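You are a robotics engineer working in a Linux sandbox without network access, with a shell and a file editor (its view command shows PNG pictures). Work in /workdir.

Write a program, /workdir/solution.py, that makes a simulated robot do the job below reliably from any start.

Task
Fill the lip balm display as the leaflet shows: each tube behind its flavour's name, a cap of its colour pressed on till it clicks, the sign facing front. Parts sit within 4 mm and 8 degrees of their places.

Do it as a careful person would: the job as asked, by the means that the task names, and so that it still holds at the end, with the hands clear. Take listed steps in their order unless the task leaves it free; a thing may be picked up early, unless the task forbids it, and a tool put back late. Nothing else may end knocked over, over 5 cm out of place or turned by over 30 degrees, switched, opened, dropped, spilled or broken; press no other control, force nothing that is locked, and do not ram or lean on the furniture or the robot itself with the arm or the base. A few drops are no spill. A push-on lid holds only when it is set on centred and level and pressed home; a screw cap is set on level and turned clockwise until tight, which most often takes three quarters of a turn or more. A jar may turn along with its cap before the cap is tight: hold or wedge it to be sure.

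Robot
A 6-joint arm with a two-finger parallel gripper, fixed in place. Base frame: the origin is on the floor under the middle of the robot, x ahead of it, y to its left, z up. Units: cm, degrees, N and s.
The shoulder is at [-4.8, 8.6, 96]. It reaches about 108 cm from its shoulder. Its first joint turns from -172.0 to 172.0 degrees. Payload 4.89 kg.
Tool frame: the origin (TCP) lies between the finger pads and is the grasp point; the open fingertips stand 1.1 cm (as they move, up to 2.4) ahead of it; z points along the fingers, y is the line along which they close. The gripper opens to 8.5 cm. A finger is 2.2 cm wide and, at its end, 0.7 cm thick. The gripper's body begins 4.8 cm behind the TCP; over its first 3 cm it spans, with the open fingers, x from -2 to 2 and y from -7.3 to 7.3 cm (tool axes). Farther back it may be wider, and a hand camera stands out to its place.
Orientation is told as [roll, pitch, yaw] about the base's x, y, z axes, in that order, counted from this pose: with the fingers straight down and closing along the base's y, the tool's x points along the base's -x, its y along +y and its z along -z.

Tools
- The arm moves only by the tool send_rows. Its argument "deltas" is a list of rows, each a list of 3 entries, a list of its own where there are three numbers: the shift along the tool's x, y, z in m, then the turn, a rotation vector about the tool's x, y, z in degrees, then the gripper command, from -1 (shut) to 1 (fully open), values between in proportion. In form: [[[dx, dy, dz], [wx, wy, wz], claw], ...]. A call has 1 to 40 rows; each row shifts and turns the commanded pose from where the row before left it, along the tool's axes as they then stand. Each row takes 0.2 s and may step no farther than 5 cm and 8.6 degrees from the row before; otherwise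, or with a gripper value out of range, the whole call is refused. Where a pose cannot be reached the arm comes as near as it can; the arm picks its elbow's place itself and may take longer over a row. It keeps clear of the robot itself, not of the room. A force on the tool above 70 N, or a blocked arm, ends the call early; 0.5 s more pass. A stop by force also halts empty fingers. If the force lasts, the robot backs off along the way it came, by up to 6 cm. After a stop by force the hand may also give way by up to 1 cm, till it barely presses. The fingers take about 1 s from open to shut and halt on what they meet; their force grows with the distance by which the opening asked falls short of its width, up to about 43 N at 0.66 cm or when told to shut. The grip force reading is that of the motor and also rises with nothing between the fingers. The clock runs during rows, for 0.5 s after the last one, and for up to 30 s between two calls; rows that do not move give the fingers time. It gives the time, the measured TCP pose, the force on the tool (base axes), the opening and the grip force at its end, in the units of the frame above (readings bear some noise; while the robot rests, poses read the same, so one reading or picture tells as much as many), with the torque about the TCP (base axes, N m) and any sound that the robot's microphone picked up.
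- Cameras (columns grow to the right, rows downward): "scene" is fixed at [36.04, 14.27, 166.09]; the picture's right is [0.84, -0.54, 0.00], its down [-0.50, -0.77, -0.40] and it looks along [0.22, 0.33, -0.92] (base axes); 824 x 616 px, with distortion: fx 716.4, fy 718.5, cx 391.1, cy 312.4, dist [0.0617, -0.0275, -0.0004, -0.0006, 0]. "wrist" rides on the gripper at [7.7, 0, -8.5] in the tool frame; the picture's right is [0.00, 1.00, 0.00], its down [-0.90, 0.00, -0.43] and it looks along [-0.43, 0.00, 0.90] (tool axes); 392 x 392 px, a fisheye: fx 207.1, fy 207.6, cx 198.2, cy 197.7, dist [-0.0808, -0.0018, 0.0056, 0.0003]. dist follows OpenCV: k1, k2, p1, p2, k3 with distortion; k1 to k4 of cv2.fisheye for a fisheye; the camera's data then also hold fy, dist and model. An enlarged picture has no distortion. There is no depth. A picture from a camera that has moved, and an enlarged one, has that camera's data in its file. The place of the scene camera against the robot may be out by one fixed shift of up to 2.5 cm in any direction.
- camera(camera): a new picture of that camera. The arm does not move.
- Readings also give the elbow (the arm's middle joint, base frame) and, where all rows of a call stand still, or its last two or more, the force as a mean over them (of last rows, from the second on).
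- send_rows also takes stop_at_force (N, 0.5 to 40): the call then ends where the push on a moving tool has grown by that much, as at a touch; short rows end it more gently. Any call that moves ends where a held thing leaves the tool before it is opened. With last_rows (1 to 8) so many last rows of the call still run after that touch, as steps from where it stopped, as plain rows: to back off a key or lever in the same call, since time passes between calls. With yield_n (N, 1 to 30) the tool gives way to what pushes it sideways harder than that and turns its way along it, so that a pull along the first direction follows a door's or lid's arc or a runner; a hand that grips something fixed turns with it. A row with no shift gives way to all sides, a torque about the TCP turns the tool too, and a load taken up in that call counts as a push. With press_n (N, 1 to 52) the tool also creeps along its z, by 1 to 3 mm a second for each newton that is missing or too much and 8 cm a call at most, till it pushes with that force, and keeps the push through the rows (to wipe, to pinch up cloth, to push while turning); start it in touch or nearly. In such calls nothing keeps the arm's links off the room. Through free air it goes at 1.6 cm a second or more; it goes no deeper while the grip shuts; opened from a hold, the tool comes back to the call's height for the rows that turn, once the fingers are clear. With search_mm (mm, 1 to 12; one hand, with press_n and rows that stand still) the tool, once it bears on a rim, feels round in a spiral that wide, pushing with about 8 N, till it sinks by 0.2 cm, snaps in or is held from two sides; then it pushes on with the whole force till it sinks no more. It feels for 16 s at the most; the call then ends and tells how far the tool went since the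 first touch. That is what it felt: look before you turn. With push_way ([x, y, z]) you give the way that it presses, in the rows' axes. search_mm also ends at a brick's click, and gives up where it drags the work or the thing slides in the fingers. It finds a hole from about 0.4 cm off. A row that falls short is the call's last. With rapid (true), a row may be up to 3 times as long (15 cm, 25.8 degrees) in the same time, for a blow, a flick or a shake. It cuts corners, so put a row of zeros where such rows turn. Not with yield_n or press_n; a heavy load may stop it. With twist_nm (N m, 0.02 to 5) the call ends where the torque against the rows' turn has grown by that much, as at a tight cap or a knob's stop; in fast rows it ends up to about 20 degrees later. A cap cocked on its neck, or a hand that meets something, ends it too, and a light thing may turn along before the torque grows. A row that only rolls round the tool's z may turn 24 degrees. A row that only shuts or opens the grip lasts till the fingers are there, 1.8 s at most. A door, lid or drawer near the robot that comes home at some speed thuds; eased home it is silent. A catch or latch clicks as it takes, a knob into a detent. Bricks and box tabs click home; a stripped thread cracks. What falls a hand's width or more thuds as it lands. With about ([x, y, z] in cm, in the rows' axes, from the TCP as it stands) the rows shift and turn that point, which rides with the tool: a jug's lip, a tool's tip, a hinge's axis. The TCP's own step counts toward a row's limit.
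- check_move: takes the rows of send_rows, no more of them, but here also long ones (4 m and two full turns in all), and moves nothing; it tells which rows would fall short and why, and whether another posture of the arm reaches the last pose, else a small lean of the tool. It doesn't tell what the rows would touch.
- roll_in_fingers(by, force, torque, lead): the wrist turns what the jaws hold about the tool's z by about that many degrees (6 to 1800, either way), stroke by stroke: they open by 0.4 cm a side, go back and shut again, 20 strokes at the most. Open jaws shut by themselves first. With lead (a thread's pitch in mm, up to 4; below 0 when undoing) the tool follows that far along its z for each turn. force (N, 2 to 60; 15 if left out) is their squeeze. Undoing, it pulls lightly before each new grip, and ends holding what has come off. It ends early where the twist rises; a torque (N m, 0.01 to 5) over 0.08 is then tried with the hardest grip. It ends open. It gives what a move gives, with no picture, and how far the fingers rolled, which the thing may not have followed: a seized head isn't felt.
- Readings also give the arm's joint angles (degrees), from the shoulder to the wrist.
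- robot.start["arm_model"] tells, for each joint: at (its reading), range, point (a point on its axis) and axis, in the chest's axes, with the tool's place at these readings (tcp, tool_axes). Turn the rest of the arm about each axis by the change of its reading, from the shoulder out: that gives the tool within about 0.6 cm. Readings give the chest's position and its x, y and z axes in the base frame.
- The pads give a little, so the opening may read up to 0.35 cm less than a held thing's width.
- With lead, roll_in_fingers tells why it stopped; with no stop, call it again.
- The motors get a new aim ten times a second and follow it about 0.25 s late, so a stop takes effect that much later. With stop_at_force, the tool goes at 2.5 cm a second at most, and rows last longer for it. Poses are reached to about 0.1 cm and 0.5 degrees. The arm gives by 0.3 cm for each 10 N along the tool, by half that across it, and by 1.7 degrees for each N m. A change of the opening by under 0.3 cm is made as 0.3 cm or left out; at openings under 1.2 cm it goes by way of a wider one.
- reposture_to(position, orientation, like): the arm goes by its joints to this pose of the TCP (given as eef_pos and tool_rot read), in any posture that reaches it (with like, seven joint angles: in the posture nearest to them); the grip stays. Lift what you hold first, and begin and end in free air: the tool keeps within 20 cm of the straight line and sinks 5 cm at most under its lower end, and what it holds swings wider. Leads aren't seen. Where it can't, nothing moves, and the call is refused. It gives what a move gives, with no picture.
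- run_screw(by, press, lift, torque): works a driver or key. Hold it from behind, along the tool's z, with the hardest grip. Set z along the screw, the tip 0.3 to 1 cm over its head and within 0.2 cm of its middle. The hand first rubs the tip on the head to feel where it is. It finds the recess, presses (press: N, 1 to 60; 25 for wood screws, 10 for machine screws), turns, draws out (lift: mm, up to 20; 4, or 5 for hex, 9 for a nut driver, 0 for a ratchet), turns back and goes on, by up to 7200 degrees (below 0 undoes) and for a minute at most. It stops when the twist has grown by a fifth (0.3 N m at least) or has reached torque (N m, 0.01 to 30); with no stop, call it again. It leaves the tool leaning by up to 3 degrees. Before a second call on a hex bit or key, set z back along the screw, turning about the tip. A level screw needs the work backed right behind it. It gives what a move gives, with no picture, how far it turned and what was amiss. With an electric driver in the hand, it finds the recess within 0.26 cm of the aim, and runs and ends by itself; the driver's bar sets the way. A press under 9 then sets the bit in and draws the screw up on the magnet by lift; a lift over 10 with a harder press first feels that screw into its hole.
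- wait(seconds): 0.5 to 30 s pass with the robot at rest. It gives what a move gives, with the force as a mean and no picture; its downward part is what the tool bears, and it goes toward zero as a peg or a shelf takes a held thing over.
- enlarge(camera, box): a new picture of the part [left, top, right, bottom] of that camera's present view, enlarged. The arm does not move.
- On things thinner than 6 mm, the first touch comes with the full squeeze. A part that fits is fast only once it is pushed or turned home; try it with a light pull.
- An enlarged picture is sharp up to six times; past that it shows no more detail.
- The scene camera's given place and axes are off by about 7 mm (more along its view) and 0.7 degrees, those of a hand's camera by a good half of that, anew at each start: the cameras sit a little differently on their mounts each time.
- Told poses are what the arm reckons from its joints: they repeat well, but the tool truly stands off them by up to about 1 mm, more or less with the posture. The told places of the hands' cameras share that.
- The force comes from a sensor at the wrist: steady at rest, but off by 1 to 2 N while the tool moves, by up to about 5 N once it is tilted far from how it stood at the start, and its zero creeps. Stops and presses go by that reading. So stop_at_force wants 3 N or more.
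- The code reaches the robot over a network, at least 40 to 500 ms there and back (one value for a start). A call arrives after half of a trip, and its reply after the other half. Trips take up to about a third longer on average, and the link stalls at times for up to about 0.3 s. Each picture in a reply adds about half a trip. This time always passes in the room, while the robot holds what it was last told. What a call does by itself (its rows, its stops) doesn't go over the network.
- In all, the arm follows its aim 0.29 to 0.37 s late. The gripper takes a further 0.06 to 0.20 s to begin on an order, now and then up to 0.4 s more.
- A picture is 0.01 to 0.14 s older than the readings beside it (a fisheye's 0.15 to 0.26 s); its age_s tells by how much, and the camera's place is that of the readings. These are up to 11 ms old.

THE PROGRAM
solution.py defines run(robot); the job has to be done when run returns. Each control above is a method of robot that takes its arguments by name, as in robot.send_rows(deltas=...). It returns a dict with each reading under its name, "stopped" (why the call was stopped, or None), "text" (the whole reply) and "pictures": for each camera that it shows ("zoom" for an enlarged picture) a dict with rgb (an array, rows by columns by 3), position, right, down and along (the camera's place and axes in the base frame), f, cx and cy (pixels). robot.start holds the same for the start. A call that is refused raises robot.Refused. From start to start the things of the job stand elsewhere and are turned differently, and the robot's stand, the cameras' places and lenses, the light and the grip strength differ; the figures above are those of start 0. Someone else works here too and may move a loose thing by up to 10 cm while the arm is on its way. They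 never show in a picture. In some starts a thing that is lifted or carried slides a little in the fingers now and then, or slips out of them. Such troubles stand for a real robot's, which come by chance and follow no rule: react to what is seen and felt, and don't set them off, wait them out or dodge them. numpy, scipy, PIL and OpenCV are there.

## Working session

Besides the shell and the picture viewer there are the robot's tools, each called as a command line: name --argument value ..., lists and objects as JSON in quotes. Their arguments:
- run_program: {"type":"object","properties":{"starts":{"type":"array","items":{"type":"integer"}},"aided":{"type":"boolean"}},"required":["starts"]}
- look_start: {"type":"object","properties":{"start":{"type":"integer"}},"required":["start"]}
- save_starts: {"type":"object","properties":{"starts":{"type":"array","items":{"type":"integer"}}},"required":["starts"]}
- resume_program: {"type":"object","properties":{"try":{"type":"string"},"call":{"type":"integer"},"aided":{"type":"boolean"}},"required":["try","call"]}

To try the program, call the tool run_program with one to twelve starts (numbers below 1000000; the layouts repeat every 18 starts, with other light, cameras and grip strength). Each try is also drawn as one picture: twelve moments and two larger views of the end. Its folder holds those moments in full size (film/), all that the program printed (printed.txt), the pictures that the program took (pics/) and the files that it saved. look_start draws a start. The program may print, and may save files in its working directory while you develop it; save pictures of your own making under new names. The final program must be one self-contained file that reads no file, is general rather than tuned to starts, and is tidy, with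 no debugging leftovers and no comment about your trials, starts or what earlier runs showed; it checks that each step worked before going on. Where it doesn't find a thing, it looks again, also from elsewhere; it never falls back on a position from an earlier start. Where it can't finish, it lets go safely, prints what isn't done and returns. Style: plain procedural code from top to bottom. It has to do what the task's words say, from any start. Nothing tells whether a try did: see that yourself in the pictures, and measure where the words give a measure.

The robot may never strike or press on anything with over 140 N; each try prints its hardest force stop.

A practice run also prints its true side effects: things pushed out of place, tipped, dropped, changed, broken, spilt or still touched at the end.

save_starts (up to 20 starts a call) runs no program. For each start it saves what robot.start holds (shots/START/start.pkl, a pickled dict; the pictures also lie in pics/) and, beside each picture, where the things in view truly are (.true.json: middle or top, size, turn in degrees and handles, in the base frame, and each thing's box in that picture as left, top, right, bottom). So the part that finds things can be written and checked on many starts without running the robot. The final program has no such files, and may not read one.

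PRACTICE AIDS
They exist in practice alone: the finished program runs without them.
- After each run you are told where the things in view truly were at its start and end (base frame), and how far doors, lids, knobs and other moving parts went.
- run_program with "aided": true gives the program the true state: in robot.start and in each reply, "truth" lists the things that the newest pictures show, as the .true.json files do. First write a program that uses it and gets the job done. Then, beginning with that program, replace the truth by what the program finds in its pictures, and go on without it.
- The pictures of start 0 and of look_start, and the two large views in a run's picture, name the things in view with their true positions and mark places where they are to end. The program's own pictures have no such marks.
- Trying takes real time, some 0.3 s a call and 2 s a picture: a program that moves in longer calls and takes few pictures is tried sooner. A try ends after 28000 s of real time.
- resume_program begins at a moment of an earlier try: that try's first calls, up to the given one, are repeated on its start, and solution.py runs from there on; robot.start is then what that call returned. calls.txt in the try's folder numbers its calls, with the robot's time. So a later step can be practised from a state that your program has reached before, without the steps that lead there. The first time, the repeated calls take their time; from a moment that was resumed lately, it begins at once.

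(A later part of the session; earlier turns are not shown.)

```bash
cd /workdir && cat src/f_job.py
```

```text
# ---------------------------------------------------------------- what stands in the way
# A block reaches down from its top: (top middle, axes, half length, half width, rounding).

def on_display(x, y, z):
    """A point of the display in the base frame."""
    return world(S.display, [x, y, z])


def display_blocks(pose):
    """The display's steps and the parts in it."""
    blocks = [(world(pose, [0, y, z]), pose[1], 8.0, 2.2, 0.0) for y, z in ROWS]
    blocks.append((world(pose, SLOT), pose[1], 8.0, 1.5, 0.0))
    return blocks + [(world(pose, seat + kind.height * UP), pose[1], kind.length / 2, 0.0, kind.width / 2)
                     for kind, seat in S.fitted]


def all_blocks():
    """The display with the parts in it, and the parts that were last seen in stock."""
    return display_blocks(S.display) + [(foot + kind.height * UP, np.eye(3), 0.0, 0.0, 0.8)
                                        for kind in (TUBES, CAPS) for foot in S.waiting[kind.name]]


def clearance(points, blocks):
    """How far each point lies outside all blocks."""
    gaps = []
    for top, axes, length, width, rounding in blocks:
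        x, y, z = np.moveaxis(local((top, axes), points), -1, 0)
        beside = np.hypot(np.maximum(np.abs(x) - length, 0), np.maximum(np.abs(y) - width, 0)) - rounding
        gaps.append(np.maximum(beside, z))
    return np.min(gaps, axis=0)


def unhidden(view, shape, pose, display):
    """Those edges of a shape that neither the display at its pose nor a part in it hides."""
    points = world(pose, shape[:, :3])[:, None]
    rays = points + unit(camera(view)[0] - points) * np.arange(0.4, 10, 0.4)[:, None]
    return shape[clearance(rays, display_blocks(display)).min(1) > 0]


def display_shape(view, pose):
    """The edges of the display and of the parts in it that a view can show."""
    return unhidden(view, np.vstack([DISPLAY] + [shifted(kind.top, seat) for kind, seat in S.fitted]), pose, pose)


# ---------------------------------------------------------------- getting to know the table

def overlook(middle, aside=0.0, turn=0.0):
    """Takes the camera high above a place, or to one side of it."""
    heading = outward(middle)
    away = at_height(middle + aside * level(heading + 90) - S.shoulder, 0)
    place = S.shoulder + unit(away) * np.clip(np.linalg.norm(away), 40, 76)
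    travel(at_height(place, S.table + 36), attitude(outward(place) + turn))


def locate_display(guess, span):
    """Finds the display near a guess in a new picture. Returns its pose and its likeness."""
    view = look(world(guess, 6 * UP), 12.5)
    return locate(view, display_shape(view, guess), guess, span)


def find_display(near, doubt):
    """Searches for the display from above a place and from its sides. doubt: of the table's height."""
    for aside in (0, 18, -18, 40, -40):
        overlook(near, aside)
        view = look()
        if S.white is None:
            S.white = white_of(view)
        for guess in spot_display(view, doubt):
            pose, like = locate_display(guess, [1, 1, 0.2 + doubt / 3, 0, 0, 3])
            if like > 0.42:
                S.display, S.table = pose, pose[0][2]
                return
    raise LookupError("the display was not found")


def follow_display():
    """Measures the display anew. Returns False if it had been moved."""
    pose, like = locate_display(S.display, [0.6, 0.6, 0.1, 0, 0, 2])
    if like > 0.32:
        S.display = pose
        return True
    find_display(S.display[0], 0)
    return False


def front_view(y, z, x=0.0):
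    """A pose over the display, from which the camera looks toward its back."""
    place = on_display(x, y, z)
    return place, attitude(outward(place) + np.clip(wrap(bearing(S.display[1][:, 1]) - outward(place)), -160, 160))


def viewpoints():
    """Poses round the display that differ in heading, lean and distance."""
    middle = on_display(0, 0, 4.5)
    heading = outward(middle)
    for turn, sideways, forward, distance in ((0, 0, 8, 36), (75, 25, 10, 27), (-75, -25, 10, 27), (0, 0, 35, 25)):
        axes = spin(sideways * level(heading) + forward * level(heading - 90)) @ attitude(heading + turn)
        for _ in range(3):
            place = middle - axes @ (LENS + distance * unit(np.array([-0.15, 0, 1])))
            axes = within_reach(place, axes)
        yield at_height(place, max(place[2], S.table + 18)), axes
    yield front_view(-8, 18)


def calibrate():
    """Works out how the wrist camera sits on its mount. Returns a view of the display's front."""
    for _ in range(4):
        views, starts = [], []
        for place, axes in viewpoints():
            travel(place, axes)
            views.append(look(on_display(0, 0, 5), 12))
            starts.append(locate(views[-1], DISPLAY, S.display, [1.8, 1.8, 1.5, 0, 0, 2.5])[0])
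        pose = refine(views, DISPLAY, S.display, [2, 2, 2, 0, 0, 3], [0.7] * 6, starts)
        if min(likeness(view, DISPLAY, pose) for view in views) > 0.45:
            S.display, S.table = pose, pose[0][2]
            return views[-1]
        S.mount = np.zeros(6)
        find_display(S.display[0], 2)
    raise LookupError("the pictures of the display do not agree")


def centre_on_fingers():
    """Corrects the camera's mount sideways, so that the two pads show evenly about the TCP."""
    half = grip(PRE_OPEN) / 2
    pads = np.vstack([line((1.1, side * (half + y), -1), (1.1, side * (half + y), 2), (1, 0, 0), (1, 0, 0), 0, 0.1)
                      for side in (-1, 1) for y in (0.15, 0.64)])
    view = look(world(tool(), [1.1, 0, 0.5]), 4)
    view.opening = FULL_OPEN
    pose, like = locate(view, pads, view.hand, [0, 0.25, 0, 0, 0, 0])
    if like > 0.4:
        S.mount[:3] -= local(view.hand, pose[0])


def read_labels(view):
    """The columns' flavours, by the colours of the name labels or else as the leaflet has them."""
    patch = np.array(list(itertools.product(np.linspace(-1.8, 1.8, 13), [-8.1], np.linspace(1.1, 2.3, 5))))
    flavours = []
    for x in COLUMNS:
        rgb = colours(view, world(S.display, patch + [x, 0, 0]))
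        flavours.append(max(HUES, key=lambda flavour: coloured(rgb, HUES[flavour], 16, 0.22).mean()))
    return flavours if len(set(flavours)) == 3 else list(HUES)


def find_sign():
    """Searches for the sign round the display."""
    for aside in (0, -18, 18, -35, 35):
        overlook(S.display[0], aside)
        for guess in spot_sign(look()):
            view = look(world(guess, 3.5 * UP), 10)
            pose, like = locate(view, SIGN_IN_REST, guess, [1, 1, 0.4, 0, 0, 4])
            if like > 0.45 and likeness(view, SIGN, pose) > 0.55:
                return pose
    raise LookupError("the sign was not found")


def view_of_seat(kind, seat):
    """A picture of a seat from the front, with the display measured anew."""
    travel(*front_view(seat[1] - 2, seat[2] + kind.height + 11, seat[0]))
    follow_display()
    return look(on_display(*seat) + (kind.height - 1) * UP, 3 + kind.length / 2)


def sign_in_slot(seat):
    """The pose of a sign that stands in the slot with one end or with both, or None."""
    view = view_of_seat(SIGNS, seat)
    pose, like = locate(view, SIGN, (on_display(*seat) + 0.4 * UP, S.display[1]), [1.2, 0.1, 0.6, 1.5, 8, 0.5])
    return pose if like > 0.5 else None


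def printed_side(view, pose):
    """-1 if the print is on the -y side of a sign at this pose, else 1, by the side in view."""
    side = np.sign(local(pose, camera(view)[0])[1])
    face = np.array(list(itertools.product(np.linspace(-6, 6, 25), [0.3 * side], np.linspace(2.2, 6.6, 9))))
    plain = coloured(colours(view, world(pose, face)), WOOD, 15, 0.25).mean() > 0.4
    return -side if plain else side


def survey(kind, flavour, attempt):
    """The middle of the largest group of parts round the display that has the flavour, or None.

    A part counts if it shows at the same place from two sides, which a picture of one does not.
    """
    heading, aside = outward(S.display[0]), (0, 14, -14)[attempt]
    stand = S.display[0] - 12 * level(heading)
    overlook(stand, aside)
    seen, wide = [], look()
    for turn in range(30 * attempt, 360, 60):
        middle = on_display(0, 0, 4) + (22 + 8 * attempt) * level(heading + turn)
        if in_sight(wide, middle[None])[0]:
            seen += [part for part in spot_parts(look(middle, 17), kind, middle, 20)
                     if all(np.linalg.norm(part[1] - other[1]) > 1.5 for other in seen)]
    groups = [np.array([foot for _, foot in seen if np.linalg.norm(foot - place) < 11])
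              for name, place in seen if name == flavour]
    for group in sorted(groups, key=len, reverse=True)[:3]:
        middle = group.mean(0)
        overlook(middle, turn=SIDES[attempt])
        again = spot_parts(look(middle + kind.height * UP, 13), kind, middle, 14)
        if any(name == flavour and np.linalg.norm(group - foot, axis=1).min() < 0.9 for name, foot in again):
            return np.mean([foot for _, foot in again if np.linalg.norm(group - foot, axis=1).min() < 11], axis=0)
    return None


# ---------------------------------------------------------------- planning a grasp

def grasp(kind, foot, heading, tilt):
    """The pose of the tool that holds a part standing upright on foot."""
    lean, axes = np.sin(np.radians(tilt)), attitude(heading, tilt)
    tips = foot + (kind.tips + 1.1 * lean) * UP + (0.7 * lean - kind.aside) * level(heading)
    return tips - FINGERTIP * axes[:, 2], axes


def over(kind):
    """The lift from a grasp that takes the fingertips clear of the part."""
    return (kind.height - kind.tips + 2.2) * UP


@functools.cache
def hand_points(opening):
    """Points on the outline of the fingers, the gripper's body and the camera, in the tool frame."""
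    half = opening / 2
    profile = np.array([(1.1, half + 0.7, FINGERTIP), (1.1, half + 1.5, 1.1), (1.4, half + 1.6, -1.4),
                        (2.0, half + 3.4, -2.0), (2.0, 7.3, -4.8), (4.0, 7.3, -8.0), (6.0, 6.0, -20.0)])
    sides = [np.linspace((a * x, -y, z), (a * x, y, z), 25) for x, y, z in profile for a in (-1, 0, 1)]
    return np.vstack(sides + [LENS + list(itertools.product(np.arange(-2, 2.1, 0.5), (-1.5, 0, 1.5), [1.0]))])


def strain(place, axes, lift, blocks, opening=PRE_OPEN):
    """What speaks against a pose and a lift from it: reach, the last joint's range and tight room."""
    stretch, _, last = posture(place + lift * UP, axes)
    return (max(0, stretch - 78) / 3 + 20 * max(0, stretch - STRETCH + 0.3, 20 - stretch)
            + abs(last) / 100 + 100 * (abs(last) > ROLL)
            + 10 * max(0, 0.8 - clearance(world((place, axes), hand_points(opening)), blocks).min()))


def effort(kind, foot, heading, tilt, blocks):
    """What speaks against a grasp of a standing part: its strain, its tilt and a blocked view."""
    place, axes = grasp(kind, foot, heading, tilt)
    eye = world((place + (kind.depth + 3) * UP, axes), LENS)
    sight = np.linspace(eye, foot + (kind.depth + 0.3) * UP, 30)[:-5]
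    blocked = max(0, 0.5 - clearance(sight, blocks).min())
    return strain(place, axes, kind.depth + 3.5, blocks) + tilt / 12 + 4 * blocked


def best_heading(kind, foot, tilt, blocks):
    """The least effort of holding a round part at a place with this tilt, and its heading."""
    headings = yaw_of(S.display) + np.arange(0, 360, 15)
    blocks = [block for block in blocks if block[4] == 0 or np.hypot(*(block[0] - foot)[:2]) > 0.8]
    return min((effort(kind, foot, heading, tilt, blocks), heading) for heading in headings)


# ---------------------------------------------------------------- picking

def take(kind, foot, heading, tilt, flip=0):
    """Closes the fingers on a standing part and lifts it. flip: the heading against the part's x."""
    place, axes = grasp(kind, foot, heading, tilt)
    settle(at_height(place, S.aim[0][2]), axes, FINGERTIP, 0.08)
    if sink(S.aim[0][2] - place[2], 8, 0.4):
        raise RuntimeError(f"the fingers met something on the way to a {kind.name}")
    send([S.aim] * 2)
    hand = tool()
    if abs(grip(0.0) - kind.width) > 0.3:
        grip(PRE_OPEN)
        raise RuntimeError(f"the fingers missed a {kind.name}")
    S.held = local(hand, foot) * [1, 0, 1], hand[1].T @ spin((heading - flip) * UP)
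    S.tilt, S.origin, S.heard = tilt, (foot, heading - flip), ""
    go(S.aim[0] + 2.5 * UP, step=0.8)


def pick_sign(pose, seat):
    """Takes the sign by its top edge, in a grasp that also suits the slot."""
    side = np.sign(local(pose, S.shoulder)[1])
    travel(world(pose, [0, 0, 20]), attitude(bearing(-side * pose[1][:, 1])))
    view = look(world(pose, 3.5 * UP), 10)
    pose, like = locate(view, SIGN, pose, [1, 1, 0.3, 0, 0, 4])
    if like < 0.5:
        raise RuntimeError("the sign is no longer where it was")
    if printed_side(view, pose) > 0:
        pose = pose[0], pose[1] @ spin(180 * UP)
    yaw, blocks = yaw_of(pose), display_blocks(S.display)
    _, flip, tilt = min((effort(SIGNS, pose[0], yaw + flip, tilt, blocks)
                         + effort(SIGNS, on_display(*seat), yaw_of(S.display) + flip, tilt, blocks), flip, tilt)
                        for flip in (0, 180) for tilt in TILTS)
    hover(*grasp(SIGNS, pose[0] + over(SIGNS), yaw + flip, tilt))
    pose, like = locate(look(world(pose, 5 * UP), 7.5), SIGN, pose, [0.3, 0.3, 0.1, 0, 0, 1.5])
    if like < 0.4:
        raise RuntimeError("the sign is no longer where it was")
    take(SIGNS, pose[0], yaw_of(pose) + flip, tilt, flip)


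def parts_in_stock(kind, flavour, attempt):
    """Looks closely at where the parts of a kind stand, and searches the table if the flavour isn't there."""
    for searches in range(4):
        middle = S.stock.get(kind.name)
        for turn in np.roll(SIDES, attempt) if middle is not None else ():
            heading = outward(middle) + turn
            travel(middle + 4 * level(heading) + (kind.height + 15) * UP, attitude(heading))
            parts = spot_parts(look(middle + kind.height * UP, 11), kind, middle, 13)
            if any(name == flavour for name, _ in parts):
                return parts
        if searches < 3:
            S.stock[kind.name] = survey(kind, flavour, searches)
    raise LookupError(f"no {flavour} {kind.name} was found")


def next_in_stock(kind, flavour, attempt):
    """The foot of the part to be taken next. The others are noted as standing in the way."""
    parts = parts_in_stock(kind, flavour, attempt)
    feet = [place for name, place in parts if name == flavour]
    feet.sort(key=lambda place: np.linalg.norm(place - S.shoulder))
    foot = feet[attempt % len(feet)]
    S.waiting[kind.name] = [place for _, place in parts if place is not foot]
    return foot


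def pick_round(kind, flavour, foot, seat):
    """Takes a standing tube or cap, in a grasp that also suits its seat."""
    plans = []
    for tilt in TILTS:
        cost, heading = best_heading(kind, foot, tilt, all_blocks())
        cost += best_heading(kind, on_display(*seat), tilt, display_blocks(S.display))[0]
< truncated lines 322-426 >
... = (np.linalg.norm(places - middle, axis=2) < 17) & (rgb.min(2) > 20)
    smooth = ndimage.gaussian_gradient_magnitude(light.mean(2), 1) < 0.03
    bare = smooth & (np.abs(light - np.median(light[near & smooth], axis=0)).max(2) < 0.25)
    room = np.minimum(0.5 * ndimage.distance_transform_edt(np.pad(bare, 1))[1:-1, 1:-1], 7).astype(np.float32)
    spots, rooms = (grid[::3, ::3][near[::3, ::3]] for grid in (places, room))
    roomy, plans = rooms >= 0.7 * rooms.max(), []
    for spot, own in zip(spots[roomy], rooms[roomy]):
        for heading in outward(spot) + np.arange(-120, 121, 15):
            swing = spot + np.multiply.outer(np.linspace(-15, 15, 16), level(heading))
            swept = sample(room, (swing - places[0, 0])[:, :2] / 0.5).mean()
            cost = sum(strain(*pinch(spot + UP, heading, tilt), 15, blocks) for tilt in (TUMBLE, TUMBLE + 90))
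            plans.append((cost - swept - own / 2, tuple(spot), heading))
    _, spot, heading = min(plans)
    return np.array(spot), heading


def pinch_from_above(kind, middle, axis, missed):
    """The least cramped grasp of a fallen part, as (tool pose, opening). missed: headings that failed."""
    blocks, plans = all_blocks(), []
    for turn, tilt, along in itertools.product(bearing(axis) + np.arange(0, 360, 15), (0, -20, 20), (0, -0.3, 0.3)):
        endwise = abs(level(turn + 90) @ axis)
        across = np.sqrt(1.001 - endwise ** 2)
        opening = 1.1 + min((kind.width + 2.2 * endwise) / across, kind.height * endwise + kind.width * across)
        hand = pinch(middle + along * kind.height * (level(turn) if kind is CAPS else across * axis), turn, tilt)
        cost = 4 * abs(along) + abs(tilt) / 15 + kind.height * endwise * (0.2 + 2 * across)
        cost += 5 * sum(abs(wrap(2 * (turn - other))) < 45 for other in missed)
        plans.append((cost + strain(*hand, 3, blocks, opening), hand, opening))
    return min(plans, key=lambda plan: plan[0])[1:]


def shift(hand, opening, pose, goal):
    """Takes a fallen part with the tool at hand, and sets it down turned from pose to goal."""
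    grip(opening)
    hover(hand[0] + 3 * UP, hand[1])
    settle(hand[0] + 3 * UP, hand[1], FINGERTIP, 0.1)
    if sink(3, 5):
        go(S.aim[0] + 0.25 * UP)
    try:
        if grip(0.0) < 1.0:
            raise RuntimeError("the fingers missed a fallen part")
        S.held = local(tool(), pose[0]), tool()[1].T @ pose[1]
        go(S.aim[0] + 2.5 * UP, step=0.8)
        rise()
        axes = goal[1] @ S.held[1].T
        hover(goal[0] - axes @ S.held[0] + 2 * UP, axes)
        sink(3.5, 4)
    finally:
        S.held = None
        grip(opening)
    lower(S.aim[0] + 4 * UP, S.aim[1])


def stand_up(kind, flavour, near, cramped):
    """Brings a fallen part to a free place and turns it upright there. Returns its foot, or None.

    A part that stands upright stays where it is, unless it may be cramped there.
    """
    spot, missed = None, []
    for _ in range(14):
        grip(FULL_OPEN)
        found = examine(kind, flavour, near) or find_fallen(kind, flavour, near)
        if found is None:
            return None
        near, heading, tip = found
        if spot is None:
            spot, toward = free_place()
        free = np.hypot(*(near - spot)[:2]) < 4
        if tip < 12 and (free or not cramped):
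            return near - kind.height / 2 * UP
        if free:
            heading, tip = (toward, 180) if tip > 135 else (toward + wrap(2 * (heading - toward)) / 2, 90)
            hand, opening, new_tip = pinch(near, heading, TUMBLE), PRE_OPEN, tip - 90
        else:
            axis, new_tip = tipped(kind, near, heading, tip)[1][:, 2], tip
            hand, opening = pinch_from_above(kind, near, axis, missed)
            missed.append(yaw_of(hand))
            if abs(tip - 90) > 75:
                heading = bearing(-hand[1][:, 0])
                tip = new_tip = 180 * (tip > 90)
        there = spot + (0.8 + abs(np.cos(np.radians(new_tip))) * (kind.height / 2 - 0.8)) * UP
        try:
            shift(hand, opening, tipped(kind, near, heading, tip), tipped(kind, there, toward, new_tip))
            near = there
        except RuntimeError as trouble:
            print(f"Trying again: {trouble}.")
            spot = None if free else spot
    return None


def pick(kind, flavour, seat, attempt):
    """Takes the part for a seat. One that has fallen comes first."""
    grip(PRE_OPEN)
    foot, fallen = None, (kind.name, flavour) in S.fallen
    if kind is SIGNS:
        return pick_sign(fallen and sign_in_slot(seat) or find_sign(), seat)
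    if fallen:
        foot = stand_up(kind, flavour, S.fallen[kind.name, flavour], attempt > 3)
        grip(PRE_OPEN)
    if foot is None:
        return pick_round(kind, flavour, next_in_stock(kind, flavour, attempt), seat)
    pick_round(kind, flavour, foot, seat)
    del S.fallen[kind.name, flavour]


# ---------------------------------------------------------------- placing

def holding(foot, heading):
    """The pose of the tool at which the held part stands upright on foot."""
    axes = spin(heading * UP) @ S.held[1].T
    return foot - axes @ S.held[0], axes


def held_foot():
    """Where the held part's foot is now."""
    return world(tool(), S.held[0])


def square_up(heading):
    """Presses the held sign on the ledge before the slot, which levels it and shows how far it stands out."""
    ledge = on_display(*SLOT - [0, 0.93, 0])
    lower(*holding(ledge + 4.2 * UP, heading))
    if not sink(5.5, 12, 0.15):
        raise RuntimeError("the sign met no ledge")
    S.held = local(tool(), at_height(held_foot(), ledge[2])), S.held[1]
    go(S.aim[0] + 2.5 * UP, step=0.8)


def measure_held(view, kind):
    """Measures how a tube or cap sits in the fingers. A slide has to show clearly to be believed."""
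    foot, axes = world(view.hand, S.held[0]), view.hand[1] @ S.held[1]
    pose, like = locate(view, kind.shape, (foot, axes), [0.08, 0.03, 0.04, 0, 0.3, 0])
    drops = FINGERTIP - S.held[0][2] + np.arange(kind.tips - 0.45, kind.height, 0.15)
    for span in ([0.1, 0.03, 0.07, 0, 1, 0], [0.8, 0.03, 0.07, 0, 10, 0]):
        fits = [locate(view, kind.shape, (foot - drop * UP, axes), span) for drop in drops]
        slid = max(fits, key=lambda found: found[1])
        if slid[1] > like + 0.12:
            pose, like = slid
        if like > 0.5:
            break
    if like > 0.35:
        S.held = local(view.hand, pose[0]), view.hand[1].T @ pose[1]


def measure_sign(seat):
    """From above the slot, measures the display, and the held sign along its length. Returns the slot's mouth."""
    view = look(on_display(*seat) + (SIGNS.depth + 4) * UP, 8)
    pose, like = locate(view, SIGNS.shape, (held_foot(), view.hand[1] @ S.held[1]), [0.45, 0.03, 0.02, 0, 0, 0])
    if like > 0.3:
        S.held = local(view.hand, pose[0]), S.held[1]
    pose, like = locate(view, display_shape(view, S.display), S.display, [0.3, 0.3, 0.05, 0, 0, 0.5])
    if like < 0.35:
        return None
    S.display = pose
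    return on_display(*seat) + SIGNS.depth * UP


def measure_entry(kind, seat):
    """From above a seat, measures the held tube or cap. Returns the mouth that it has to meet, or None."""
    entry = on_display(*seat) + kind.depth * UP
    if kind is TUBES:
        view = look(entry + 4.6 * UP, 4.2)
        (entry, _), like = locate(view, HOLE, (entry, S.display[1]), [0.3, 0.3, 0.02, 0, 0, 0])
    else:
        view = look(entry + 1.5 * UP, 3.4)
        pose, like = locate(view, TUBE_HEAD, (entry - TUBES.height * UP, S.display[1]), [0.4, 0.4, 0.04, 1, 1, 0])
        entry = world(pose, TUBES.height * UP)
    measure_held(view, kind)
    return entry if like > 0.35 else None


def approach(kind, seat):
    """Carries the part to above its seat, following the display. Returns its turn against that."""
    for _ in range(3):
        foot, yaw = on_display(*seat), yaw_of(S.display)
        heading = yaw if kind is SIGNS else best_heading(kind, foot, S.tilt, display_blocks(S.display))[1]
        travel(*holding(foot, heading))
        if follow_display():
            return heading - yaw
    raise RuntimeError("the display does not stay in its place")


def insert(kind, seat):
    """Sets the held part into or onto its seat, trying again where it lands on the rim."""
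    turn = approach(kind, seat)
    for miss in [(0, 0)] * 2 + [(0.08, 0), (-0.08, 0), (0, 0.06), (0, -0.06), (0.16, 0), (-0.16, 0)]:
        if kind is SIGNS:
            square_up(yaw_of(S.display))
        lower(*holding(on_display(*seat) + (kind.depth + 3.4) * UP, yaw_of(S.display) + turn))
        entry = measure_sign(seat) if kind is SIGNS else measure_entry(kind, seat)
        if entry is None:
            turn = approach(kind, seat)
            continue
        heading = yaw_of(S.display) + turn
        place, axes = holding(entry + spin(heading * UP) @ [*miss, 0.35], heading)
        lower(place + 0.35 * UP, axes)
        settle(place, axes, S.held[0][2], 0.035)
        sink(kind.depth + 0.7, 4)
        if kind is not CAPS and 0.3 < entry[2] - held_foot()[2] < kind.depth - 0.25:
            sink(kind.depth, 9)
        if entry[2] - held_foot()[2] > kind.depth / 2:
            if kind is CAPS and "snap" not in S.heard:
                sink(1.6, 26)
            return
        go(S.aim[0] + 1.0 * UP)
    raise RuntimeError(f"the {kind.name} would not go home")


def release(kind):
    """Opens the fingers and lifts them clear of the part."""
    S.held, S.let_go = None, S.aim[0]
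    grip(PRE_OPEN)
    go(S.aim[0] + over(kind))


def press_home(kind, seat):
    """Presses on top of a part with the shut fingertips."""
    top, axes = on_display(*seat) + kind.height * UP, S.aim[1]
    tip = np.r_[np.clip(-12 * axes[2, :2], [-0.8, -0.4], [0.8, 0.4]), FINGERTIP]
    hover(top + 2.5 * UP - axes @ tip, axes)
    grip(0.0)
    sink(3.8, 34 if kind is CAPS else 8)
    go(top + 2.5 * UP - axes @ tip, axes)
    grip(PRE_OPEN)


def stands_at(view, kind, foot, tolerance):
    """Whether a view shows a tube or cap upright on a place of the display."""
    pose, like = locate(view, kind.standing, (foot, S.display[1]), [0.4, 0.4, 0.3, 1, 1, 0])
    return like > 0.4 and np.linalg.norm(world(pose, kind.height * UP) - foot - kind.height * UP) < tolerance


def seated(kind, seat):
    """Whether a part stands in its seat, seen from where the hand is or else from the front."""
    if kind is SIGNS:
        pose = sign_in_slot(seat)
        return pose is not None and world(pose, SIGNS.top[:, :3])[:, 2].max() < on_display(*seat)[2] + kind.height + 0.4
    foot = on_display(*seat)
    return (stands_at(look(foot + (kind.height - 1) * UP, 2.6), kind, foot, 0.45)
            or stands_at(view_of_seat(kind, seat), kind, on_display(*seat), 0.55))


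def capped(flavour, seat):
    """Whether a cap hides the white neck of the tube at a seat."""
    foot = on_display(*seat)
    travel(*front_view(seat[1] - 2, seat[2] + CAPS.height + 11, seat[0]))
    view = look(foot + UP, 3)
    toward = bearing(camera(view)[0] - foot)
    neck = [foot + 0.66 * level(toward + turn) + z * UP for turn in (-25, 0, 25) for z in (0.9, 1.0, 1.1)]
    return painted(colours(view, np.array(neck)), flavour).mean() > 0.5


def secure(kind, flavour, seat):
    """Whether a part that has left the fingers is home. One that sits loose is pressed home."""
    if (kind is not CAPS or "snap" in S.heard) and seated(kind, seat):
        return True
    if kind is CAPS and not capped(flavour, seat):
        return False
    press_home(kind, seat)
    if kind is CAPS:
        return capped(flavour, seat) and ("snap" in S.heard or seated(kind, seat))
    return seated(kind, seat)


def fit(kind, flavour, seat):
    """Fetches one part and seats it."""
    for attempt in range(10):
        try:
            if S.held is None and S.let_go is None:
                pick(kind, flavour, seat, attempt)
            if S.held is not None:
                insert(kind, seat)
                release(kind)
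            home, place, S.let_go = secure(kind, flavour, seat), S.let_go, None
            if home:
                return
            S.fallen[kind.name, flavour] = at_height(place, S.table + 3)
        except RuntimeError as trouble:
            print(f"Trying again: {trouble}.")
            if S.held is not None and grip(0.0) < 0.3:
                release(kind)
    raise LookupError(f"the {flavour} {kind.name} could not be seated")


def put_back(kind):
    """Sets the held part down where it was taken from."""
    foot, heading = S.origin
    hover(*holding(foot + 3 * UP, heading))
    settle(*holding(foot + 3 * UP, heading), S.held[0][2], 0.05)
    sink(3.5, 4)
    release(kind)


# ---------------------------------------------------------------- the job

def begin(robot):
    """Takes in the start, and returns the place that the scene camera looks at."""
    start, wrist, scene = robot.start, *(robot.start["pictures"][name] for name in ("wrist", "scene"))
    S.robot, S.reading, S.heard, S.opening = robot, start, "", FULL_OPEN
    S.aim, S.held, S.let_go, S.white, S.mount = tool(), None, None, None, np.zeros(6)
    S.stock, S.waiting, S.fallen, S.fitted = {}, {"tube": [], "cap": []}, {}, []
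    S.shoulder = np.array(start["chest position"]) + SHOULDER
    S.table = S.shoulder[2] - 21
    S.fisheye = view_of(wrist)
    axes = Rotation.from_matrix(np.array([wrist["right"], wrist["down"], wrist["along"]]).T).as_matrix()
    S.lens = local(S.aim, wrist["position"]), S.aim[1].T @ axes
    return scene["position"] + scene["along"] * (S.table + 10 - scene["position"][2]) / scene["along"][2]


def leaflet_steps(flavours):
    """The sign, then from the back row to the front its tubes and its caps: (kind, flavour, seat)."""
    steps = [(SIGNS, "display", SLOT - SIGNS.depth * UP)]
    for y, z in ROWS:
        for kind, height in ((TUBES, z - TUBES.depth), (CAPS, z - TUBES.depth + TUBES.height - CAPS.depth)):
            steps += [(kind, flavour, np.array([x, y, height])) for x, flavour in zip(COLUMNS, flavours)]
    return steps


def run(robot):
    middle, steps = begin(robot), leaflet_steps(HUES)
    try:
        find_display(middle, 4)
        steps = leaflet_steps(read_labels(calibrate()))
        centre_on_fingers()
        while steps:
            kind, flavour, seat = steps[0]
            fit(kind, flavour, seat)
            S.fitted = [part for part in S.fitted if np.any(part[1][:2] != seat[:2])] + [(kind, seat)]
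            steps.pop(0)
    except (LookupError, RuntimeError, ValueError, robot.Refused) as trouble:
        print(f"Stopped: {trouble}. Not done:",
              ", ".join(f"{flavour} {kind.name} at {seat[:2]}" for kind, flavour, seat in steps))
    try:
        S.aim = tool()
        if S.held is not None:
            put_back(steps[0][0])
        go(at_height(S.aim[0], S.table + 30))
    except (RuntimeError, robot.Refused) as trouble:
        print(f"The hand could not be taken clear: {trouble}.")
```

```bash
cd /workdir && sed -n 318,430p src/f_job.py
```

```text
    plans = []
    for tilt in TILTS:
        cost, heading = best_heading(kind, foot, tilt, all_blocks())
        cost += best_heading(kind, on_display(*seat), tilt, display_blocks(S.display))[0]
        plans.append((cost, heading, tilt))
    _, heading, tilt = min(plans)
    hover(*grasp(kind, foot + over(kind), heading, tilt))
    view = look(foot + (kind.height - 1) * UP, 2.6)
    (foot, _), like = locate(view, kind.standing, (foot, np.eye(3)), [0.7, 0.7, 0.5, 0, 0, 0])
    top = colours(view, foot + ring(0.3, kind.height)[:, :3])
    if like < 0.38 or flavoured(top, kind, flavour).mean() < 0.6:
        raise RuntimeError(f"the {flavour} {kind.name} is no longer where it was")
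    take(kind, foot, heading, tilt)


# ---------------------------------------------------------------- parts that have fallen
# A fallen part has a middle, and its top is tipped from upright toward a heading.

def tipped(kind, middle, heading, tip):
    """The pose of a fallen part."""
    axes = spin(heading * UP) @ spin([0, tip, 0])
    return middle - axes[:, 2] * kind.height / 2, axes


def top_of_cap(views, middle, axis):
    """The way to a cap's closed end, by whether the end that is best seen is dark inside its rim."""
    view, end = max(itertools.product(views, (axis, -axis)),
                    key=lambda seen: unit(camera(seen[0])[0] - middle) @ seen[1])
    pose = tipped(CAPS, middle, bearing(end), np.degrees(np.arccos(end[2])))
    inside, rim = (tint(colours(view, world(pose, ring(radius, CAPS.height)[:, :3])))[2] for radius in (0.3, 0.7))
    return -end if np.median(inside) < 0.72 * np.percentile(rim, 75) else end


def fit_fallen(views, kind, patch):
    """The pose of a part whose paint shows at a place, and its likeness."""
    fits = []
    for tip in range(0, 181, 30):
        lean = np.sin(np.radians(tip))
        middle = patch + (0.53 * kind.height - 1.35) * (1 - lean) * UP
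        span = [0.45 * (1 - lean), 0.35, 0.6 * lean, 15 * (lean > 0.1), 0, 0]
        for heading in np.linspace(0, 360, max(1, round(12 * lean)), endpoint=False):
            fits.append([search(view, kind.shape, tipped(kind, middle, heading, tip), span, 2500) for view in views])
    poses = []
    for found in sorted(fits, key=lambda found: sum(like for _, like in found))[-4:]:
        starts = [pose for pose, _ in found]
        pose = refine(views, kind.shape, starts[0], [1, 1, 1, 20, 20, 0], starts=starts)
        likes = [max(search(view, shape, pose, [0.06, 0.06, 0.06, 0, 0, 0])[1]
                     for shape in (kind.shape, unhidden(view, kind.shape, pose, S.display))) for view in views]
        poses.append((pose, np.median(likes)))
    return max(poses, key=lambda found: found[1])


def views_round(place, radius=None):
    """Three pictures of a place from different sides: whole, or enlarged to a radius."""
    views = []
    for turn in (70, 180, 290):
        overlook(place + 17 * level(outward(place) + turn))
        views.append(look(place, radius) if radius else look())
    return views


def astray(place):
    """Whether a place is near the work, yet clear of the parts in the display and in stock."""
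    parts = [block for block in all_blocks() if block[4] > 0]
    return np.linalg.norm(place - S.display[0]) < 40 and clearance(place, parts) > 0


def examine(kind, flavour, guess):
    """Looks closely at a place. Returns the middle, heading and tip of a fallen part there, or None."""
    views = views_round(guess, 5)
    patches = [patch for patch in spot_patches(views, kind, flavour, guess, (5, 3), 0.1) if astray(patch)]
    if not patches:
        return None
    pose, like = fit_fallen(views, kind, min(patches, key=lambda patch: np.linalg.norm(patch - guess)))
    middle, axis = world(pose, kind.height / 2 * UP), pose[1][:, 2]
    if like < 0.38 or middle[2] < S.table + 0.3 or not astray(middle):
        return None
    axis = top_of_cap(views, middle, axis) if kind is CAPS else axis
    return middle, bearing(axis), np.degrees(np.arccos(axis[2]))


def find_fallen(kind, flavour, near):
    """Searches round a place, then farther off, for a part that is neither fitted nor in stock."""
    tried = []
    for middle in [near] + [near + 22 * level(outward(near) + turn) for turn in (180, 90, 270, 0)]:
        views = views_round(middle)
        for guess in spot_patches(views, kind, flavour, at_height(middle, S.table + 5), (40, 4.6), 0.25)[:25]:
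            low = guess[2] < S.table + 4.2 or np.abs(local(S.display, guess)[:2]).max() < 9
            if low and astray(guess) and all(np.linalg.norm(guess - place) > 2 for place in tried):
                tried.append(guess)
                found = examine(kind, flavour, guess)
                if found:
                    return found
    return None


def pinch(middle, heading, tilt):
    """The pose of the tool that holds a fallen part by its middle, with the fingertips just off the table."""
    lean, axes = abs(np.sin(np.radians(tilt))), attitude(heading, tilt)
    return middle + (1.1 * lean - 0.55) * UP - 0.2 * lean * level(heading) - FINGERTIP * axes[:, 2], axes


def free_place():
    """A bare place on the near side of the display, and a heading along which the hand can lean both ways."""
    middle = S.display[0] - 16 * level(outward(S.display[0]))
    overlook(middle)
    places, rgb = from_above(look(), middle, 36, 0.5)
    light, blocks = np.log(rgb + 8), all_blocks()
    near = (np.linalg.norm(places - middle, axis=2) < 17) & (rgb.min(2) > 20)
    smooth = ndimage.gaussian_gradient_magnitude(light.mean(2), 1) < 0.03
    bare = smooth & (np.abs(light - np.median(light[near & smooth], axis=0)).max(2) < 0.25)
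    room = np.minimum(0.5 * ndimage.distance_transform_edt(np.pad(bare, 1))[1:-1, 1:-1], 7).astype(np.float32)
    spots, rooms = (grid[::3, ::3][near[::3, ::3]] for grid in (places, room))
```

```bash
cd /workdir && cat src/a_head.py src/b_motion.py src/d_shapes.py
```

```text
"""Fill the lip balm display: the sign first, then row by row the tubes and their caps.

Lengths are in cm and angles in degrees. A pose is a pair (place, axes) in the base frame.
"""
import functools
import itertools
from types import SimpleNamespace

import cv2
import numpy as np
from scipy import ndimage
from scipy.spatial.transform import Rotation

# The arm and the hand.
SHOULDER = np.array([6.0, 0.0, 0.0])    # from the chest
SIDE_STEP, WRIST_LINK, HAND_LINK = 13.4, 10.0, 24.2
STRETCH = 80.8                          # the most that is asked from shoulder to wrist
ROLL = 165.0                            # the most that is asked of the last joint
FULL_OPEN = 8.5
FINGERTIP = 2.35                        # ahead of the TCP
LENS = np.array([7.7, 0.0, -8.5])       # the wrist camera in the tool frame
PRE_OPEN = 2.8                          # the opening that goes round a part
TALLEST = 15.3                          # what is carried stays this high above the table
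TILTS = (0, 5, 10, 15, 20, 25, 30)      # of the fingers against a standing part
SIDES = (0, 70, -70)                    # turns of the hand, for seeing past the fingers
TUMBLE = -50.0                          # their tilt before a fallen part gets a quarter turn
DOWN = np.diag([-1.0, 1.0, -1.0])
UP = np.array([0.0, 0.0, 1.0])

S = SimpleNamespace()                   # what is known of the robot and the room


# ---------------------------------------------------------------- geometry

def spin(vector):
    """The rotation matrix for a rotation vector."""
    return Rotation.from_rotvec(vector, degrees=True).as_matrix()


def spin_of(axes):
    """The rotation vector of a rotation matrix."""
    return Rotation.from_matrix(axes).as_rotvec(degrees=True)


def unit(vector):
    return vector / np.linalg.norm(vector, axis=-1, keepdims=True)


def wrap(angle):
    return (angle + 180.0) % 360.0 - 180.0


def bearing(vector):
    return np.degrees(np.arctan2(vector[1], vector[0]))


def yaw_of(pose):
    return bearing(pose[1][:, 0])


def level(angle):
    """The level unit vector of a bearing."""
    return spin(angle * UP)[:, 0]


def at_height(place, height):
    return np.array([place[0], place[1], height])


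def world(pose, points):
    return pose[0] + np.asarray(points, float) @ pose[1].T


def local(pose, points):
    return (points - pose[0]) @ pose[1]


def attitude(heading, tilt=0.0):
    """Tool axes: the camera looks along the heading, and the fingers lean that way by tilt."""
    return spin(heading * UP) @ spin([0, -tilt, 0]) @ DOWN


# ---------------------------------------------------------------- the arm

def posture(place, axes):
    """The arm's stretch, its first joint and its last joint for a pose of the tool."""
    wrist = place - HAND_LINK * axes[:, 2] - S.shoulder
    first = bearing(wrist) - np.degrees(np.arcsin(min(1.0, SIDE_STEP / np.hypot(*wrist[:2]))))
    side = level(first + 90)
    link = unit(np.cross(axes[:, 2], side))
    last = bearing(-link @ axes * [1, -1, 1])
    return np.linalg.norm(wrist - WRIST_LINK * link - SIDE_STEP * side), first, last


def outward(place):
    """The bearing of the arm when the tool stands upright at a place."""
    return posture(place, DOWN)[1]


def within_reach(place, axes):
    """The axes, leaned outward as far as it takes to reach the place."""
    for _ in range(120):
        stretch, first, _ = posture(place, axes)
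        if stretch <= STRETCH:
            break
        axes = spin(0.5 * level(first - 90)) @ axes
    return axes


def tool():
    """The measured pose of the tool."""
    turn = Rotation.from_euler("xyz", S.reading["tool_rot"], degrees=True).as_matrix()
    return np.array(S.reading["eef_pos"], float), turn @ DOWN


def send(poses, **guard):
    """Steps the tool through the poses. Returns why it was stopped, or None."""
    claw = float(np.clip(2 * S.opening / FULL_OPEN - 1, -1, 1))
    for first in range(0, len(poses), 40):
        rows = []
        for pose in poses[first:first + 40]:
            rows.append([(local(S.aim, pose[0]) / 100).tolist(),
                         spin_of(S.aim[1].T @ pose[1]).tolist(), claw])
            S.aim = pose
        S.reading = S.robot.send_rows(deltas=rows, **guard)
        S.heard += str(S.reading.get("heard", ""))
        place, axes = tool()
        short = np.linalg.norm(place - S.aim[0]) > 0.3 or np.linalg.norm(spin_of(axes.T @ S.aim[1])) > 1.2
        if S.reading["stopped"] or (short and not guard):
            S.aim = place, axes
        if S.reading["stopped"]:
            return S.reading["stopped"]
    return None


def split(place, axes):
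    """A pose as seven numbers that can be blended: place, heading and lean."""
    lean = np.cross(-UP, axes[:, 2])
    lean = lean * np.degrees(np.arccos(np.clip(-axes[2, 2], -1, 1))) / max(np.linalg.norm(lean), 1e-9)
    middle = outward(place)
    heading = middle + wrap(bearing(-(spin(-lean) @ axes)[:, 0]) - middle)
    return np.r_[place, heading, lean]


def path(place, axes, step):
    """Poses along the straight line to a pose, each within reach and one row from the last."""
    start, end = split(*S.aim), split(place, axes)
    count = int(max(np.linalg.norm(end[:3] - start[:3]) / step, np.linalg.norm(end[3:] - start[3:]) / 8)) + 1
    for _ in range(8):
        poses = [S.aim]
        for q in np.linspace(start, end, count + 1)[1:]:
            poses.append((q[:3], within_reach(q[:3], spin(q[4:]) @ attitude(q[3]))))
        if max(np.linalg.norm(spin_of(a[1].T @ b[1])) for a, b in zip(poses, poses[1:])) < 8.4:
            return poses[1:]
        count += count // 3 + 1
    raise RuntimeError("there is no smooth way to the pose")


def move(place, axes=None, step=4.0, **guard):
    """Goes straight to a pose and comes to rest. Returns why it was stopped, or None."""
    poses = path(np.asarray(place, float), S.aim[1] if axes is None else axes, step)
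    return send(poses + poses[-1:] * (0 if guard else 2), **guard)


def grip(opening):
    """Sets the fingers and returns the opening that they reach."""
    S.opening = opening
    send([S.aim] * 4)
    return S.reading["opening"]


def go(place, axes=None, step=4.0):
    """A move through free air."""
    stopped = move(place, axes, step)
    if stopped:
        raise RuntimeError(stopped)


def rise():
    """Straight up, until the fingers and what they hold are above everything on the table."""
    safe = S.table + TALLEST + (FINGERTIP if S.held is None else max(FINGERTIP, S.held[0][2]))
    if S.aim[0][2] < safe - 0.2:
        go(at_height(S.aim[0], safe))
    return safe


def travel(place, axes):
    """Up and across, to a pose or to the safe height above it."""
    go(at_height(place, max(rise(), place[2])), axes)


def lower(place, axes):
    """Down to a pose, stopping at anything that is in the way."""
    stopped = move(place, axes, stop_at_force=8)
    if stopped:
        raise RuntimeError(stopped)
    go(place, axes)


def hover(place, axes):
    """Up, across and down to a pose."""
    travel(place, axes)
    lower(place, axes)


def settle(place, axes, ahead, tolerance):
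    """Brings the point that far ahead of the TCP exactly over its aim.

    Tiny steps aren't followed, so each correction swings out first.
    """
    for attempt in range(10):
        stopped = send(path(place + 0.35, spin([0.9, 0.9, 0.9]) @ axes, 4.0) + [(place, axes)] * 3)
        if stopped:
            raise RuntimeError(stopped)
        S.aim = tool()
        miss = world(S.aim, ahead * UP) - world((place, axes), ahead * UP)
        if np.hypot(*miss[:2]) < tolerance + 0.003 * attempt and np.linalg.norm(spin_of(S.aim[1].T @ axes)) < 0.45:
            break


def sink(depth, force, step=0.1):
    """Straight down until the push has grown by force. Returns whether it has."""
    stopped = move(S.aim[0] - depth * UP, step=step, stop_at_force=force)
    if stopped and "force" not in stopped:
        raise RuntimeError(stopped)
    return bool(stopped)

def board(length, thickness, low, high):
    """The top and the upright edges of a standing board."""
    corners = [(x * length / 2, y * thickness / 2, x, y) for x in (-1, 1) for y in (-1, 1)]
    return np.vstack([plate(length, -thickness / 2, thickness / 2, high, 0.25)]
                     + [line((x, y, low), (x, y, high), (a, 0, 0), (0, b, 0), 0, 0.4) for x, y, a, b in corners])


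# The display stands on its origin, with x to the right and y to the back as a customer sees it.
ROWS = [(2.9, 5.8), (-1.5, 4.6), (-5.9, 3.4)]       # y and height, in the order of the leaflet
COLUMNS = [-5.0, 0.0, 5.0]
SLOT = np.array([0.0, 6.6, 8.5])
STEPS = np.vstack([plate(16.0, y - 2.2, y + 2.2, z, 1.0) for y, z in ROWS]
                  + [plate(16.0, 5.1, 8.1, 8.5, 1.0), shifted(plate(13.2, -0.35, 0.35, 0.0, 0.3), SLOT)])
DISPLAY = np.vstack([STEPS] + [shifted(ring(0.82, -0.07, 1, 20), [x, y, z]) for y, z in ROWS for x in COLUMNS])
HOLE = np.vstack([ring(0.82, -0.1, 1, 60), ring(0.925, 0.0, 1, 60)])

# Each part stands on its origin. The sign faces its own -y.
TUBE_HEAD = np.vstack([ring(0.582, 6.2, 1), ring(0.658, 6.138), barrel(0.658, 5.0, 6.0), barrel(0.79, 2.2, 4.7)]
                      + [ring(0.79, z) for z in (4.885, 4.662, 4.527, 4.393)])
TUBE = np.vstack([TUBE_HEAD, barrel(0.79, 0.8, 2.2), ring(0.77, 0.0, -1)]
                 + [ring(0.79, z) for z in (1.215, 1.345, 1.475)])
CAP = np.vstack([ring(0.731, 1.8, 1, 48), ring(0.791, 1.69, 0, 48), ring(0.79, -0.03, -1, 48),
                 barrel(0.79, 0.1, 1.6)])
SIGN = board(13.0, 0.57, 1.7, 7.0)
SIGN_HELD = np.vstack([board(13.0, 0.57, 0.0, 7.0)]
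                      + [line((x, -0.25, z), (x, 0.25, z), (x / 6.5, 0, 0), (0, 0, z / 3.5 - 1), 0, 0.025)
                         for x in (-6.5, 6.5) for z in (0.0, 7.0)])
SIGN_IN_REST = np.vstack([SIGN, plate(15.0, -2.25, 2.25, 1.3)])

HUES = {"mint": 148, "rose": 338, "honey": 44}      # left to right in the leaflet
WOOD = 31

# shape, standing and top: its edges in the fingers, on its stand and from afar.
# tips and aside: how high above its foot, and how far off its middle, the fingertips hold it.
# depth: how far it goes in or on. disc and strength: the radius and the saturation of its top.
# least and patch: how clearly its edges and its paint have to show.
TUBES = SimpleNamespace(name="tube", shape=TUBE, standing=TUBE_HEAD, top=ring(0.62, 6.17, 1, 20),
                        height=6.2, width=1.55, length=0.0, tips=3.2, aside=0.0, depth=2.0,
                        disc=0.58, least=0.29, patch=0.004, strength={"mint": 0.22, "rose": 0.23, "honey": 0.37})
CAPS = SimpleNamespace(name="cap", shape=CAP, standing=CAP, top=ring(0.77, 1.75, 1, 20),
                       height=1.8, width=1.55, length=0.0, tips=0.45, aside=0.0, depth=1.3,
                       disc=0.79, least=0.4, patch=0.1, strength={"mint": 0.48, "rose": 0.47, "honey": 0.75})
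SIGNS = SimpleNamespace(name="sign", shape=SIGN_HELD, standing=SIGN, top=plate(13.0, -0.285, 0.285, 7.0),
                        height=7.0, width=0.6, length=12.4, tips=3.0, aside=2.0, depth=1.6)
```

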